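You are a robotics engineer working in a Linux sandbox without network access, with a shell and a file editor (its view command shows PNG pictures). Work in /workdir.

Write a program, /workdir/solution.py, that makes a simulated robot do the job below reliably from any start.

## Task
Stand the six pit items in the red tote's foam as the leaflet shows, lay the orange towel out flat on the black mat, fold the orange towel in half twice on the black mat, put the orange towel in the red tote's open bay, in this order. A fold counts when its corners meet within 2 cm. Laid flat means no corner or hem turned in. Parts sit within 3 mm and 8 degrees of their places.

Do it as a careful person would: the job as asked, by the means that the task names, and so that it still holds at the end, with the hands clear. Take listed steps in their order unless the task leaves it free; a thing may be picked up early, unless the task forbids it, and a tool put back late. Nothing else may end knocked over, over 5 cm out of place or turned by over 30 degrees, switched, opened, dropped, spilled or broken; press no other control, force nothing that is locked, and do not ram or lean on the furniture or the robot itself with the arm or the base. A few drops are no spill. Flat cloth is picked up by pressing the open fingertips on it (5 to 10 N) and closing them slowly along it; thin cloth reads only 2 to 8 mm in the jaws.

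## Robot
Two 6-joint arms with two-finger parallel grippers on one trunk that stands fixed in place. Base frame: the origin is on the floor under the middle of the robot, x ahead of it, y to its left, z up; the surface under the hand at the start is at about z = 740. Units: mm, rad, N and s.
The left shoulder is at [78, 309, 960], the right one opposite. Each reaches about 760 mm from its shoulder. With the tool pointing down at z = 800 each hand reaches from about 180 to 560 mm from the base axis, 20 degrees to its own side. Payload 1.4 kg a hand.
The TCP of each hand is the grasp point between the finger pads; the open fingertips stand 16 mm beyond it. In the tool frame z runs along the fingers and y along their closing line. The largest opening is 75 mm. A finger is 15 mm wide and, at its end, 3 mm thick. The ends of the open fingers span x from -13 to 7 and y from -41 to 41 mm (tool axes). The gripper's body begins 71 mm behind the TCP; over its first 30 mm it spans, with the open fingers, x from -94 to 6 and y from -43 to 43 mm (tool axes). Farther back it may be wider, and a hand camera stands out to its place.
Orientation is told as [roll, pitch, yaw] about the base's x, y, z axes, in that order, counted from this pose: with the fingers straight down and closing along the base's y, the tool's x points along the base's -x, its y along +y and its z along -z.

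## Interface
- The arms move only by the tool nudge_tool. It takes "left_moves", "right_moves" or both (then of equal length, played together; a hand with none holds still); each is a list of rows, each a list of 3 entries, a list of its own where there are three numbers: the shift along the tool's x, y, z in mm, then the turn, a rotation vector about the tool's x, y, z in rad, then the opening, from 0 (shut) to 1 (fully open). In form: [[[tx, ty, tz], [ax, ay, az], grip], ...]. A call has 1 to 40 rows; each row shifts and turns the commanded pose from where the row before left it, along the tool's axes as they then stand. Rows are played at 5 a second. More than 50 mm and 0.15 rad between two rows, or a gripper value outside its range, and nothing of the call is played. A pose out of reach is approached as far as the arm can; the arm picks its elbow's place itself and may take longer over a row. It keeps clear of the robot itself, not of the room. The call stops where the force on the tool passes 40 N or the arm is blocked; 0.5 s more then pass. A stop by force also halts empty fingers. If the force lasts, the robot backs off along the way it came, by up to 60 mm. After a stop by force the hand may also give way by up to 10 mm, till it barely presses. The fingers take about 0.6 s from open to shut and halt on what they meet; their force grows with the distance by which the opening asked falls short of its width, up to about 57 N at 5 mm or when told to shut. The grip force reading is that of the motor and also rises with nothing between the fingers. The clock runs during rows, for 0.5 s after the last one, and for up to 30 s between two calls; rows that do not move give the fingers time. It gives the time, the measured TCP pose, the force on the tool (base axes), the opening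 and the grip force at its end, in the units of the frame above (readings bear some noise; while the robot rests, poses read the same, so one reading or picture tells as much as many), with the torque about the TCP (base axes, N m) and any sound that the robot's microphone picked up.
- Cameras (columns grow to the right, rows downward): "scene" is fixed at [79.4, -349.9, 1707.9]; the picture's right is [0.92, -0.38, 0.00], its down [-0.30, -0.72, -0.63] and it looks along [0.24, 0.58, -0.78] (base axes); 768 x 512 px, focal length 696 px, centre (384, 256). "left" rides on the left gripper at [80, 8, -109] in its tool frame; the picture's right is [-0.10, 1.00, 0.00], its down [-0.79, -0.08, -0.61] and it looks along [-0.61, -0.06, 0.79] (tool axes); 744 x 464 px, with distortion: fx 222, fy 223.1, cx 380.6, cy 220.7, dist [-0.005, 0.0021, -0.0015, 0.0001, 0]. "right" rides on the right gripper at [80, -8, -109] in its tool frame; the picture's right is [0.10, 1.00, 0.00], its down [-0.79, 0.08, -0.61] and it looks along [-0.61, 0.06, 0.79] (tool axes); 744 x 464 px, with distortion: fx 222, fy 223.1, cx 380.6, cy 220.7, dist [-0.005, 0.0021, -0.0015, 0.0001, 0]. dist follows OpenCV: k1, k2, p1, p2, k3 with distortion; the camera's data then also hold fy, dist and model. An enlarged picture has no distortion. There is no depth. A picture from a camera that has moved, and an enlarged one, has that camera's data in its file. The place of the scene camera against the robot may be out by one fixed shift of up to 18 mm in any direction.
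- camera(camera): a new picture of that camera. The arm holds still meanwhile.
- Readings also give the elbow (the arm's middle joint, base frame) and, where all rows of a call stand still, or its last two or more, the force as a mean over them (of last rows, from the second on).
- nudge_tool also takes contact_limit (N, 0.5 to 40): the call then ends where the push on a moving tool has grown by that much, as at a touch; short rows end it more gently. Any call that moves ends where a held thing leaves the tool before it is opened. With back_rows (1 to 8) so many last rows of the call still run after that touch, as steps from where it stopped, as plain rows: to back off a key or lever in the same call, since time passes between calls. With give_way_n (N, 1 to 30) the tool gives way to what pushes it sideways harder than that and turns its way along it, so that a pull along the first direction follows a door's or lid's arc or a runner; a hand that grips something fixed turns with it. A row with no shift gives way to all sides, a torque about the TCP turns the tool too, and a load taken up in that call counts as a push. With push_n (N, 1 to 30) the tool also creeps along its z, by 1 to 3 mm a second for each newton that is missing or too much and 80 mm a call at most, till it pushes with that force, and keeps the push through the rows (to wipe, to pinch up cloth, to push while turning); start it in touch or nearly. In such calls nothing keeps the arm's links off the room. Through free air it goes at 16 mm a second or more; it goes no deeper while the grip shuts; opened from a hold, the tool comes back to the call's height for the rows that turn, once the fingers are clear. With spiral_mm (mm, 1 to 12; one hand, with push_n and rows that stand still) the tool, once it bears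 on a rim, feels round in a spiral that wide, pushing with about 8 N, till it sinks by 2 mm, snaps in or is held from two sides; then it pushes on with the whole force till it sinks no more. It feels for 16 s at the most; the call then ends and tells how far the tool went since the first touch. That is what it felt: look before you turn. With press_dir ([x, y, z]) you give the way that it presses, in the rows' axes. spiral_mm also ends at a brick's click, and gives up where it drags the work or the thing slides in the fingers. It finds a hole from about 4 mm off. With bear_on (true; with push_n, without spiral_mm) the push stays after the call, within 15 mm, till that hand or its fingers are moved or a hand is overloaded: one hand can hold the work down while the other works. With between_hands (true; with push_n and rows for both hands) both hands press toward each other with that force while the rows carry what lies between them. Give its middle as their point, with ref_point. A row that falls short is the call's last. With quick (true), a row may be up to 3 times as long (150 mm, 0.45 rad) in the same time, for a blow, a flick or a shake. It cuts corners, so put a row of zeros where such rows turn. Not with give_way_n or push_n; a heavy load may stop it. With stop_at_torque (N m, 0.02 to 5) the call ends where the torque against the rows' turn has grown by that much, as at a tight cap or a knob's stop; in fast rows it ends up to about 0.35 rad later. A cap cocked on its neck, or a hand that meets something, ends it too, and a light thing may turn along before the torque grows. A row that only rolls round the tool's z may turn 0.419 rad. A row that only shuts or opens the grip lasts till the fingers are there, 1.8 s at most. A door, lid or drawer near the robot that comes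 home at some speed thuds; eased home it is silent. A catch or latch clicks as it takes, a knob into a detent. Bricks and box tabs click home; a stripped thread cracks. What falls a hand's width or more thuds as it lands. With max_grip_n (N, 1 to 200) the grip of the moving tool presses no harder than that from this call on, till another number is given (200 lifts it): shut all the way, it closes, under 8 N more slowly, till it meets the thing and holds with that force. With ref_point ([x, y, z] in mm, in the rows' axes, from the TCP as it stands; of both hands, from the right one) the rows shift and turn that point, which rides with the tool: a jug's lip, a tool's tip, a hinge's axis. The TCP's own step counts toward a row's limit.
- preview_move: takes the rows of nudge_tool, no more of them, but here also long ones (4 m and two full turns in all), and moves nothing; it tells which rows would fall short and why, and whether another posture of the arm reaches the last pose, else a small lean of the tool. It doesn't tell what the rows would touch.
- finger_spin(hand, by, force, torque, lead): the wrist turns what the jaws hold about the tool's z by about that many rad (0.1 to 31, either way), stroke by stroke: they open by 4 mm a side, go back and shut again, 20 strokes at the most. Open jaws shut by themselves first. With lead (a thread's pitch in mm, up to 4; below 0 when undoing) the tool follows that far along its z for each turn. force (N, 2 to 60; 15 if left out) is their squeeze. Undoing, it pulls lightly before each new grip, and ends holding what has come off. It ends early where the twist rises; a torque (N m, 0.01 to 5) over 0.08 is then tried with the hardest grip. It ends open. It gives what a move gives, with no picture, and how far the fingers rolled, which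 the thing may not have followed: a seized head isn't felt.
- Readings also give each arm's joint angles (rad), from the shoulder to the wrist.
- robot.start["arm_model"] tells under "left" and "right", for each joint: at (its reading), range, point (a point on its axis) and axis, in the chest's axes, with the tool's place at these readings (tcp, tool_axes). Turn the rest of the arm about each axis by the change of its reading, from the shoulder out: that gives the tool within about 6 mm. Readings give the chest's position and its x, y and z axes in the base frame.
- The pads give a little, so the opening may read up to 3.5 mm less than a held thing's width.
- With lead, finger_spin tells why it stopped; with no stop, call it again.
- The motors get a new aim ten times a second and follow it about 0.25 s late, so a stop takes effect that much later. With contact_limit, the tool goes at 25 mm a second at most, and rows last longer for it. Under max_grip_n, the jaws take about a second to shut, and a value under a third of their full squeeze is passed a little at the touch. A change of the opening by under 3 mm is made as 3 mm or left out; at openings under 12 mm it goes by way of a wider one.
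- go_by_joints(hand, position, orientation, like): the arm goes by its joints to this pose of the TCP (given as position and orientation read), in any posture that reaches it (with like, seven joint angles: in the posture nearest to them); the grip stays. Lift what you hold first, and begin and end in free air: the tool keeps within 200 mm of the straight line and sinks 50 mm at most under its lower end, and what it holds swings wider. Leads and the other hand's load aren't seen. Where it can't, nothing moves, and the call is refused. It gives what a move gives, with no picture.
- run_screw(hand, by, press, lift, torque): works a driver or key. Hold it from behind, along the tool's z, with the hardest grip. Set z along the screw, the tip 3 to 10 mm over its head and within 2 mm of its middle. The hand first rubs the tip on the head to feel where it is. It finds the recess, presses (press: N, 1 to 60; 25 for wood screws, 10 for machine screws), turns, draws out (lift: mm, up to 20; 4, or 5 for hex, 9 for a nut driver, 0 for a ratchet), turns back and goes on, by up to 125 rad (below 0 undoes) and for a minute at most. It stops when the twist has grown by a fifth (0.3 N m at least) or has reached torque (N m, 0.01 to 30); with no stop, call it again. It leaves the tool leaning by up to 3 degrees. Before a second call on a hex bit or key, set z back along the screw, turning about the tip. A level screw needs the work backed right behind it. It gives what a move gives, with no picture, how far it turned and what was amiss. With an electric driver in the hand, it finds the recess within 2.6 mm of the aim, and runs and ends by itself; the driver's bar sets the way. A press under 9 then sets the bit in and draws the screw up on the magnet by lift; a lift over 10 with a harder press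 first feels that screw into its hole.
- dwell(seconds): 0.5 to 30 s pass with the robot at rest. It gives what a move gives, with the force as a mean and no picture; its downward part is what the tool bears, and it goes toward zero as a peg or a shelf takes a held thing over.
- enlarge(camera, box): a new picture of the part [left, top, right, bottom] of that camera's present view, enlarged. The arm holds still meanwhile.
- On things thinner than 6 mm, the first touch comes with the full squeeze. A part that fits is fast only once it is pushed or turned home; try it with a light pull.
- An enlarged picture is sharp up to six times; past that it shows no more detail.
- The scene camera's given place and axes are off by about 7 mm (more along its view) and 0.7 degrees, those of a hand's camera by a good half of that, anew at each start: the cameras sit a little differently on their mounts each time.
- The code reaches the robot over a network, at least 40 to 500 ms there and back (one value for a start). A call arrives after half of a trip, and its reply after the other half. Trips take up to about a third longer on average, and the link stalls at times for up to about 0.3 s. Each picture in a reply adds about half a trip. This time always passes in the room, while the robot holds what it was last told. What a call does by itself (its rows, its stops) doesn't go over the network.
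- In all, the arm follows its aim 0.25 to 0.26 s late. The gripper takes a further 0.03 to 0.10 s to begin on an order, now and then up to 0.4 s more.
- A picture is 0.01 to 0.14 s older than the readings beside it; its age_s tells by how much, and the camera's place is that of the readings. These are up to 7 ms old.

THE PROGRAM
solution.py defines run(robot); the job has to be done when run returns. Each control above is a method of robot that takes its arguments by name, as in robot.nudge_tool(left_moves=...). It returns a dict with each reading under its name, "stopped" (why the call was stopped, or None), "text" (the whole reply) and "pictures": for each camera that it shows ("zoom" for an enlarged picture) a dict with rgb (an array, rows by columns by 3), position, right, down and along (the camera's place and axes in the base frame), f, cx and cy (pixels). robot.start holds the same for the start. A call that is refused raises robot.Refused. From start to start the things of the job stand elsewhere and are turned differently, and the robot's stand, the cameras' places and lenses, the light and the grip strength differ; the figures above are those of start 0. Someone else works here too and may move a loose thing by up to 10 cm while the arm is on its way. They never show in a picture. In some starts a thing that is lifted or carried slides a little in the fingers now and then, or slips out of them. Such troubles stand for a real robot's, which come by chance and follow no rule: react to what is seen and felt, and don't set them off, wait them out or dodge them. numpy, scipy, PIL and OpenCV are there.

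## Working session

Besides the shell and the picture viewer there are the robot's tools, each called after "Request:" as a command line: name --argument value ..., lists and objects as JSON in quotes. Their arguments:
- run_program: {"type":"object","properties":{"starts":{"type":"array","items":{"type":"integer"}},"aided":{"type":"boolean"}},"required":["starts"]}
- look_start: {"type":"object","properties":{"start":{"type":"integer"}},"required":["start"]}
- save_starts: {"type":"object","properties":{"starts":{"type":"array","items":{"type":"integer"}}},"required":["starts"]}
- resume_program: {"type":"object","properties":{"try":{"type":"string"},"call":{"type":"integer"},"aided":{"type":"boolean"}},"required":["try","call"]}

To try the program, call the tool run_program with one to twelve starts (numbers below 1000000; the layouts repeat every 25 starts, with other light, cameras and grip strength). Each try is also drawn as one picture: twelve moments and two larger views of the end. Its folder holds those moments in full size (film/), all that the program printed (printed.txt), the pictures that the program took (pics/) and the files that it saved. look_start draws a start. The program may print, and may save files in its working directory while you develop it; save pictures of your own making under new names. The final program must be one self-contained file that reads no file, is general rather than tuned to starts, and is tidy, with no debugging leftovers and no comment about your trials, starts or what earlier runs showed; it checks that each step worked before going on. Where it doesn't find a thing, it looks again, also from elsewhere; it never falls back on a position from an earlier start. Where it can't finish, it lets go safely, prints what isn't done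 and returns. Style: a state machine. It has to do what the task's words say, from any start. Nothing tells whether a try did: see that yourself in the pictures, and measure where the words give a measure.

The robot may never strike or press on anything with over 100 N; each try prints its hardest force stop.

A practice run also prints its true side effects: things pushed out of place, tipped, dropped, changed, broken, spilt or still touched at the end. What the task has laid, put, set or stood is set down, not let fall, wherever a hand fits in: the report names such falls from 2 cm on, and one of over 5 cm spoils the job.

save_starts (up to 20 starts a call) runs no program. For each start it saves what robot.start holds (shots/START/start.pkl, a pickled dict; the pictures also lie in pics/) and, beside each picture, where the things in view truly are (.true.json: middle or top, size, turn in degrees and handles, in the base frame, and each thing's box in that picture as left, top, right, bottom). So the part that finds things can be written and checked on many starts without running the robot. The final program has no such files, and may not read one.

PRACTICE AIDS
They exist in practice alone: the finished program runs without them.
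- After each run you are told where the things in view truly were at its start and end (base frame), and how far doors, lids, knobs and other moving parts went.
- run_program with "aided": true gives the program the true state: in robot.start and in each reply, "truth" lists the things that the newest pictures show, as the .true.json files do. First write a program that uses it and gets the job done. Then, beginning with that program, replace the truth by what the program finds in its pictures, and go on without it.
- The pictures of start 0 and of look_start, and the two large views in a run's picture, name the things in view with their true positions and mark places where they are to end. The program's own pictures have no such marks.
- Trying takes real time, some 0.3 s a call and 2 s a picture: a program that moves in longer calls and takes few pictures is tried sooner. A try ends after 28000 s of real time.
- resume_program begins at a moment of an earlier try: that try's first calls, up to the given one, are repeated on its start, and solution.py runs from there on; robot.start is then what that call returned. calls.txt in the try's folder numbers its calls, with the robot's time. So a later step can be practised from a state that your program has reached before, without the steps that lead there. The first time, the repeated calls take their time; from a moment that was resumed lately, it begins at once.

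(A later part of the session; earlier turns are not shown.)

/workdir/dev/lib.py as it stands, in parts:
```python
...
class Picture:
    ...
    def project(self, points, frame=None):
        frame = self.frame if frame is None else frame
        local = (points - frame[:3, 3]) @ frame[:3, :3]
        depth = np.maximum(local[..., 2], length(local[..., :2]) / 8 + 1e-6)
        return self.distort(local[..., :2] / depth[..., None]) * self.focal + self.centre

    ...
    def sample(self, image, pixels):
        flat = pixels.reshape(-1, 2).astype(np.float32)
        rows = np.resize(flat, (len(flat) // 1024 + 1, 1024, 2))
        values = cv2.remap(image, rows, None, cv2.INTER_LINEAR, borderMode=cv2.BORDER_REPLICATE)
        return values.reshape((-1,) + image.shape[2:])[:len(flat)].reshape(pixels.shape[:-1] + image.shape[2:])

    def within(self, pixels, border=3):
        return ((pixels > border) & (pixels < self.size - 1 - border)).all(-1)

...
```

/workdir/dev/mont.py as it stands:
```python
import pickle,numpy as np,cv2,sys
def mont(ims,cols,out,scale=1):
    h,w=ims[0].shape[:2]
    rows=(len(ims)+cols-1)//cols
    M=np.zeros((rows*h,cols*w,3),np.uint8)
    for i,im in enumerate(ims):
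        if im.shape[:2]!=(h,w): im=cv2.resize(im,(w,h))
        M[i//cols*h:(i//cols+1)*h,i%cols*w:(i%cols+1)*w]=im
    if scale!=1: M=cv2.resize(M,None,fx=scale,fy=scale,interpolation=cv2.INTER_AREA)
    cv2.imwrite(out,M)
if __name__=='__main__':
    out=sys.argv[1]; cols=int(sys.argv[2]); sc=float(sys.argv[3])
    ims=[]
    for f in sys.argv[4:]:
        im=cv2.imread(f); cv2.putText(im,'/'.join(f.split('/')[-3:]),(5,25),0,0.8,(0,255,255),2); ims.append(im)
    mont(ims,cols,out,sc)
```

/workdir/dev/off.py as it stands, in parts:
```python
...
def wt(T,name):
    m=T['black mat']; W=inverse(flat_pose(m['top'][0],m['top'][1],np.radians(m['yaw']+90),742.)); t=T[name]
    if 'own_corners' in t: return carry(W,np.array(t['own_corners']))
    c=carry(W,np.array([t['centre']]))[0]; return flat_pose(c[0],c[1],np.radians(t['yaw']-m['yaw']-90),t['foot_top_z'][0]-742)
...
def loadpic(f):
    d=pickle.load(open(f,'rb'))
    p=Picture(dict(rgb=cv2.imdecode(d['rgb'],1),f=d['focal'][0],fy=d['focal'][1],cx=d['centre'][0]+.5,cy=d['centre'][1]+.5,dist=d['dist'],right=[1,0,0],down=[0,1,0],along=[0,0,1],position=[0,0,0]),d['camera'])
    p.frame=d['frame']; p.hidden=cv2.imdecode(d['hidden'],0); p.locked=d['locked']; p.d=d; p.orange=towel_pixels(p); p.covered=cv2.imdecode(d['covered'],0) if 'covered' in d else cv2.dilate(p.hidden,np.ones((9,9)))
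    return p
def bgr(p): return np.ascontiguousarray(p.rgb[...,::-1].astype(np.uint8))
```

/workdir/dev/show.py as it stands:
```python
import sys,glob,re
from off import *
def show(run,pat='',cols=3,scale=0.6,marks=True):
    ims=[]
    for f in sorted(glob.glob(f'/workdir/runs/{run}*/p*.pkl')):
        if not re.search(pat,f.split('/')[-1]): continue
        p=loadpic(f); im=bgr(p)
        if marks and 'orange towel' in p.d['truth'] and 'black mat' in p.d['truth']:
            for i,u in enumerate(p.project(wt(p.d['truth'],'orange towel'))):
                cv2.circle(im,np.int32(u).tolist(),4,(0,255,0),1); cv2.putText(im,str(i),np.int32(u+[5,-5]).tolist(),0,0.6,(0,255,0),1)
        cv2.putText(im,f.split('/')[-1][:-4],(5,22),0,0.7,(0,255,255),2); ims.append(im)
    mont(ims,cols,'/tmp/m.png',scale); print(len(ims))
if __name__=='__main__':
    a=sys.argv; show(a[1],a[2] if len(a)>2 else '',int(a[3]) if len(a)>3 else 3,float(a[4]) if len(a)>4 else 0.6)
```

```bash
cd /workdir/dev; ./T 067 260; grep -h "out of reach" ../runs/067*/log.txt | cut -c1-400;  ls ../runs/067*/p*pkl | sed 's/.*\///' | tr '\n' ' '
```

```text
== /workdir/runs/067_start2/log.txt
STATE begin call 0 real 0
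STATE look_at_fingers call 3 real 8
 BOX 0.95 [-26 -2] [405 293] (-165,-198 a79 b6) (-159,206 a84 b0) (131,158 a56 b1) (105,-190 a104 b1)
TOWEL [[110,166,5],[108,-191,3],[-165,-193,3],[-156,206,3]] 0.99
 corner [-159 206] true-seen [3,0,3]
 corner [-165 -198] true-seen [0,5,3]
 PINCH right [-153 -171] closing 89.0 lean -0.0 width 4.0 tips [-157 -170 17]
 corner [-167 185] true-seen [0,0,3]
 PINCH left [-152 163] closing 89.0 lean -0.0 width 6.6 tips [-156 155 35]
 swept l [-36 186 410] [-38 163 412] lean 42 w6.4 r [ -44 -186 410] [ -52 -170 416] lean 48 w4.0
 SPAN 333.21
TOWEL stretched [[-35,205,234],[-35,-188,210],[-63,-164,410],[-50,164,403]] 0.23
call 37
TOWEL hang tips [ 7 158 304] [ 3 -160 309] [[11,207,125],[22,-185,102],[-7,-157,304],[-6,159,297]] 0.23
TOWEL landed 48 100 25 110 tips [ -7 161 148] [ -12 -159 149] [[27,209,3],[29,-186,4],[-23,-160,144],[-20,161,143]] 0.36
TOWEL laid tips [-142 167 29] [-139 -156 39] [[23,210,3],[29,-186,3],[-151,-157,39],[-155,167,28]] 0.74
TOWEL hang tips [-19 161 285] [ -26 -160 292] [[-20,208,98],[-11,-185,81],[-36,-157,289],[-33,164,282]] 0.25
TOWEL landed 48 100 10 80 tips [-36 161 131] [ -38 -164 134] [[11,197,3],[51,-186,3],[-49,-163,130],[-49,161,126]] 0.39
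TOWEL laid tips [-142 168 31] [-137 -157 39] [[8,198,3],[50,-185,3],[-148,-157,38],[-155,168,30]] 0.7
TOWEL hang tips [-81 161 292] [ -84 -161 298] [[-81,207,106],[-55,-185,85],[-94,-158,295],[-94,163,288]] 0.26
TOWEL landed 75 150 25 70 tips [-47 162 149] [ -52 -161 150] [[61,206,3],[70,-192,3],[-63,-160,146],[-59,163,144]] 0.47
TOWEL laid tips [-143 166 29] [-139 -157 39] [[60,206,4],[70,-192,3],[-150,-158,38],[-155,166,28]] 0.8
TOWEL hang tips [-149 160 293] [-152 -164 297] [[-138,209,105],[-113,-184,81],[-161,-161,294],[-162,162,289]] 0.25
TOWEL landed 100 200 25 50 tips [-67 162 147] [ -73 -163 154] [[22,205,3],[9,-193,3],[-84,-162,150],[-79,163,143]] 0.35
TOWEL laid tips [-140 166 30] [-140 -157 37] [[21,206,4],[9,-193,3],[-149,-158,36],[-152,167,30]] 0.6
TOWEL S (-215,285) tips [-212 161 284] [-217 -163 285] [[-184,212,87],[-172,-182,65],[-227,-160,282],[-225,162,284]] 0.26
TOWEL S (-130,250) tips [-132 160 252] [-136 -163 258] [[-118,212,63],[-112,-184,40],[-146,-160,255],[-144,162,250]] 0.25
TOWEL S (-30,135) tips [-35 162 139] [ -34 -161 146] [[-56,211,3],[-93,-186,4],[-44,-160,143],[-47,163,136]] 0.38
TOWEL S (-60,90) tips [-59 163 93] [ -58 -160 97] [[-56,211,3],[-93,-186,4],[-68,-161,94],[-71,164,90]] 0.44
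TOWEL S (-135,45) tips [-134 164 48] [-133 -159 52] [[-56,211,3],[-93,-186,4],[-143,-160,50],[-146,165,46]] 0.56
p003_left.pkl p003_right.pkl p003_scene.pkl p004_left.pkl p005_right.pkl p006_left.pkl p007_right.pkl p009_left.pkl p011_left.pkl p013_left.pkl p015_right.pkl p017_right.pkl p024_left.pkl p026_left.pkl p028_left.pkl p037_scene.pkl p072_left.pkl p073_right.pkl p076_left.pkl p077_right.pkl p080_left.pkl p081_right.pkl 
```

```bash
cd /workdir/dev; python3 show.py 067 'p0(37|72|73|76|80|81)' 3 0.75; ls ../runs/067_start2/film
```

```text
6
00_794s.png
01_796s.png
02_865s.png
03_874s.png
04_885s.png
05_892s.png
06_902s.png
07_912s.png
08_919s.png
09_927s.png
10_935s.png
11_942s.png
```

View /tmp/m.png

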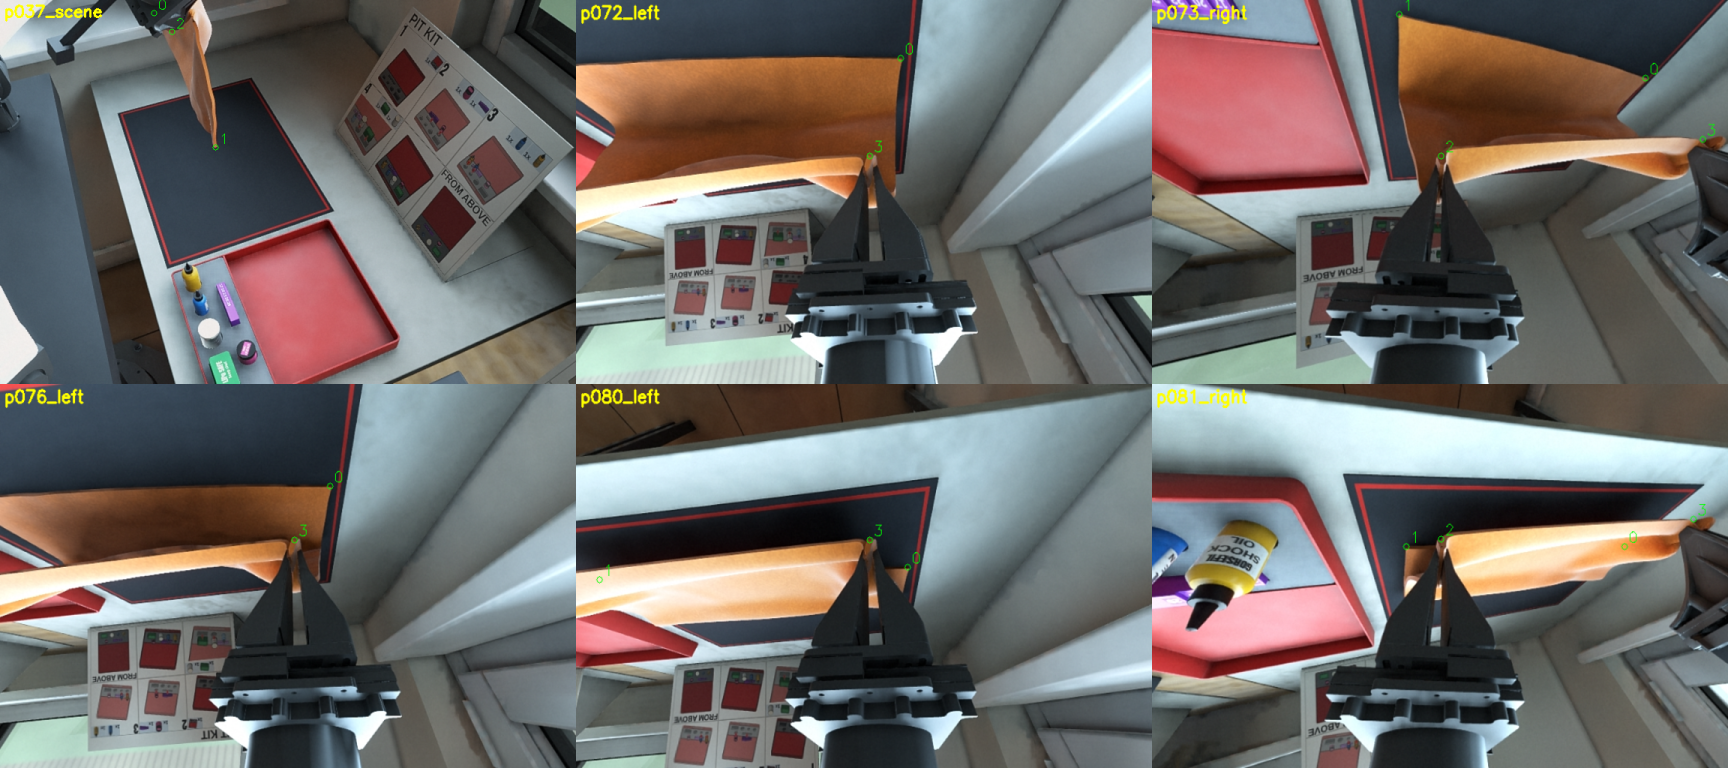

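View /workdir/runs/067_start2/film.png

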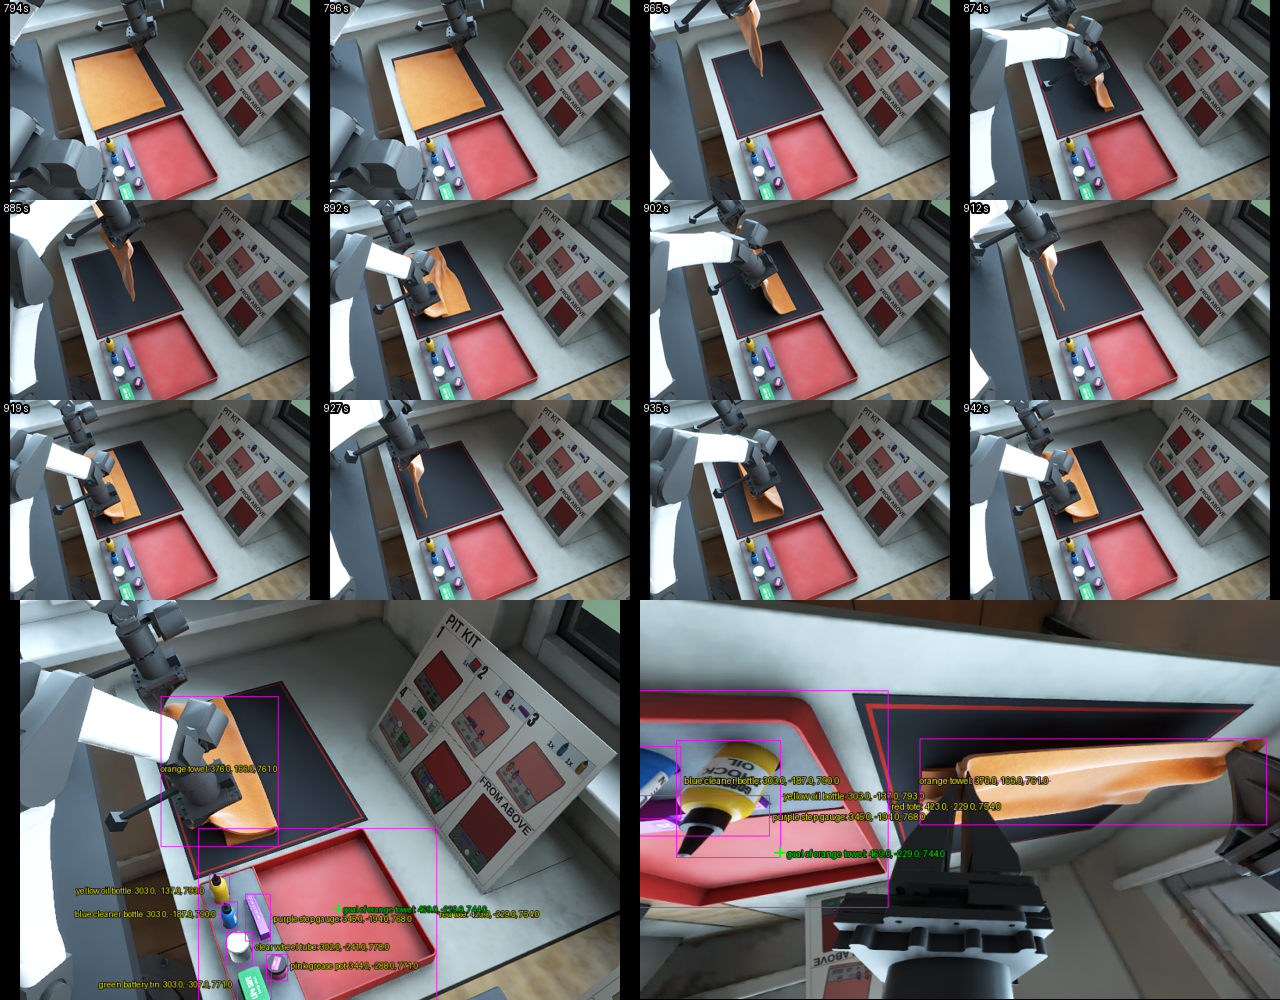

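```bash
cd /workdir/dev
cp ../src/45_cloth.py ../old/45_v2.py; cp ../src/50_towel.py ../old/50_v2.py; cp ../src/55_folding.py ../old/55_drape.py
cat > h_.py <<'E'
from off import *
ims=[]
for n in (350,383,385):
    p=loadpic(glob.glob(f'/workdir/runs/065_start15/p{n}*')[0]); c=wt(p.d['truth'],'orange towel')
    for pt in ([-110,-150,5],[-60,-120,5],[0,-100,5],[0,100,5],[-150,-205,0],[-150,-245,0],[0,-213,0],[180,-200,0]):
        u=p.project(np.array([pt],float)); print(n,pt,p.sample(p.rgb,u)[0].round(),p.sample(p.orange,u).round(1),p.within(u),p.sample(p.covered,u),end=' | ')
    print()
    ims+= [bgr(p),cv2.cvtColor(np.uint8(p.orange*200+(p.covered>0)*55),cv2.COLOR_GRAY2BGR)]
mont(ims,2,'/tmp/m.png',0.7)
E
python3 h_.py
```

```text
350 [-110, -150, 5] [254. 244. 221.] [0.] [ True] [0] | 350 [-60, -120, 5] [243. 191. 118.] [1.] [ True] [0] | 350 [0, -100, 5] [219. 155.  89.] [1.] [ True] [0] | 350 [0, 100, 5] [118.  61.  25.] [1.] [ True] [0] | 350 [-150, -205, 0] [ 97. 116. 137.] [0.] [ True] [0] | 350 [-150, -245, 0] [248. 248. 243.] [0.] [ True] [0] | 350 [0, -213, 0] [59. 56. 65.] [0.1] [ True] [0] | 350 [180, -200, 0] [86. 82. 75.] [0.] [ True] [0] | 
383 [-110, -150, 5] [255. 229. 173.] [1.] [ True] [0] | 383 [-60, -120, 5] [252. 197. 120.] [1.] [ True] [0] | 383 [0, -100, 5] [236. 169.  90.] [1.] [ True] [0] | 383 [0, 100, 5] [117.  58.  23.] [1.] [ True] [0] | 383 [-150, -205, 0] [105. 126. 149.] [0.] [ True] [0] | 383 [-150, -245, 0] [255. 255. 255.] [0.] [ True] [0] | 383 [0, -213, 0] [68. 76. 91.] [0.] [ True] [0] | 383 [180, -200, 0] [94. 92. 85.] [0.] [ True] [0] | 
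385 [-110, -150, 5] [255. 254. 230.] [0.] [ True] [0] | 385 [-60, -120, 5] [254. 242. 183.] [1.] [ True] [0] | 385 [0, -100, 5] [253. 214. 138.] [1.] [ True] [0] | 385 [0, 100, 5] [157.  80.  32.] [1.] [ True] [0] | 385 [-150, -205, 0] [129. 153. 179.] [0.] [ True] [0] | 385 [-150, -245, 0] [254. 254. 254.] [0.] [ True] [0] | 385 [0, -213, 0] [ 86.  95. 114.] [0.] [ True] [0] | 385 [180, -200, 0] [128. 125. 116.] [0.] [ True] [0] | 
```

View /tmp/m.png

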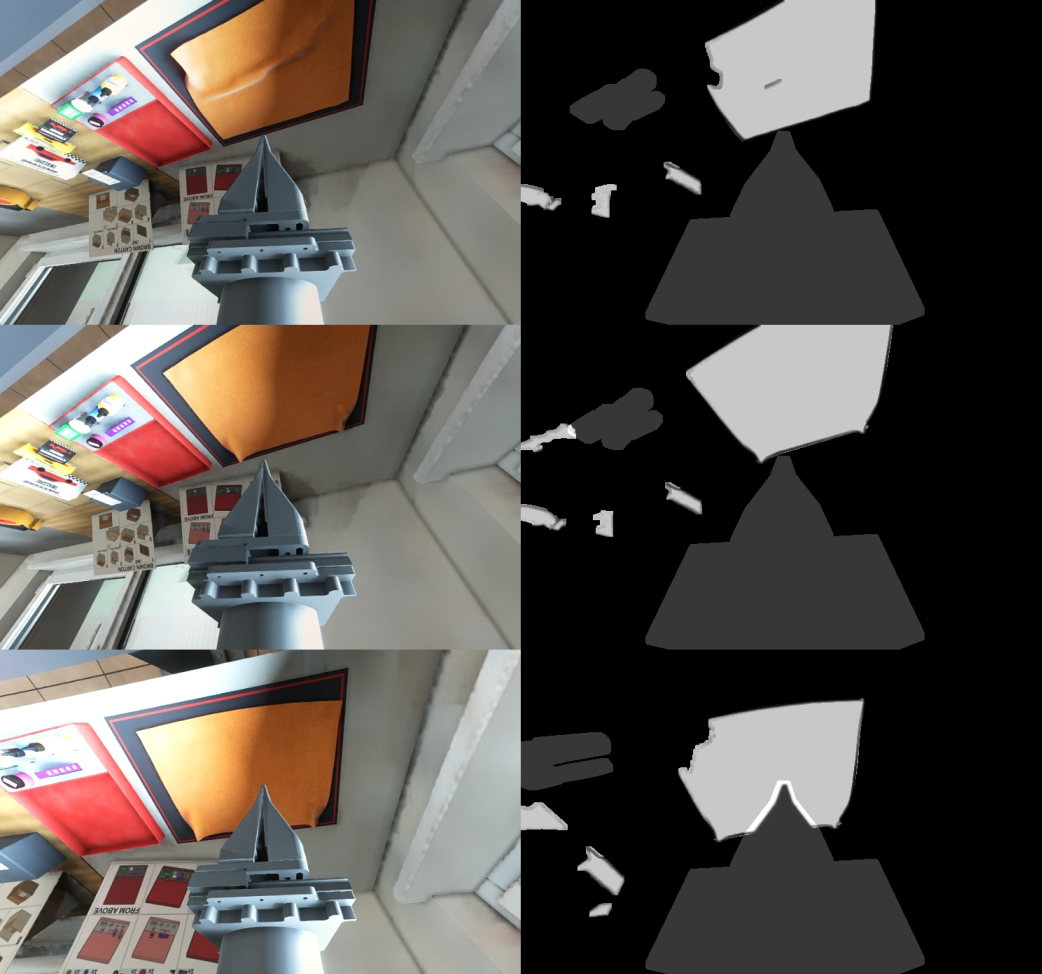

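```bash
cd /workdir && ls && ls dev 2>/dev/null | head -100 && wc -l src/*.py
```

```text
dev
old
pics
runs
shots
solution.py
src
start0
L
T
X
__pycache__
base.py
build.py
bundle0.py
crop.py
e1.py
e10.py
e11.py
e12.py
e13.py
e14.py
e2.py
e3.py
e4.py
e5.py
e6.py
e7.py
e8.py
e9.py
e_.py
ed.py
errm.py
fing.py
full.py
fx.py
geo0.py
h_.py
harness.py
kin0.py
lib.py
mont.py
off.py
plot.py
room.py
show.py
summ.py
t1.py
t_coarse.py
t_col.py
t_find.py
t_flip.py
t_heap.py
t_hull.py
t_item.py
t_or.py
t_plan.py
t_shape.py
t_shape2.py
t_sp.py
top.py
trk.pkl
trk0.py
trk2.pkl
ttrace.py
tw.py
    19 src/00_head.py
   173 src/10_arm.py
   178 src/20_picture.py
   290 src/25_station.py
   438 src/30_rig.py
   218 src/35_finding.py
   403 src/40_items.py
   346 src/45_cloth.py
   145 src/50_towel.py
   161 src/55_folding.py
    62 src/90_main.py
  2433 total
```

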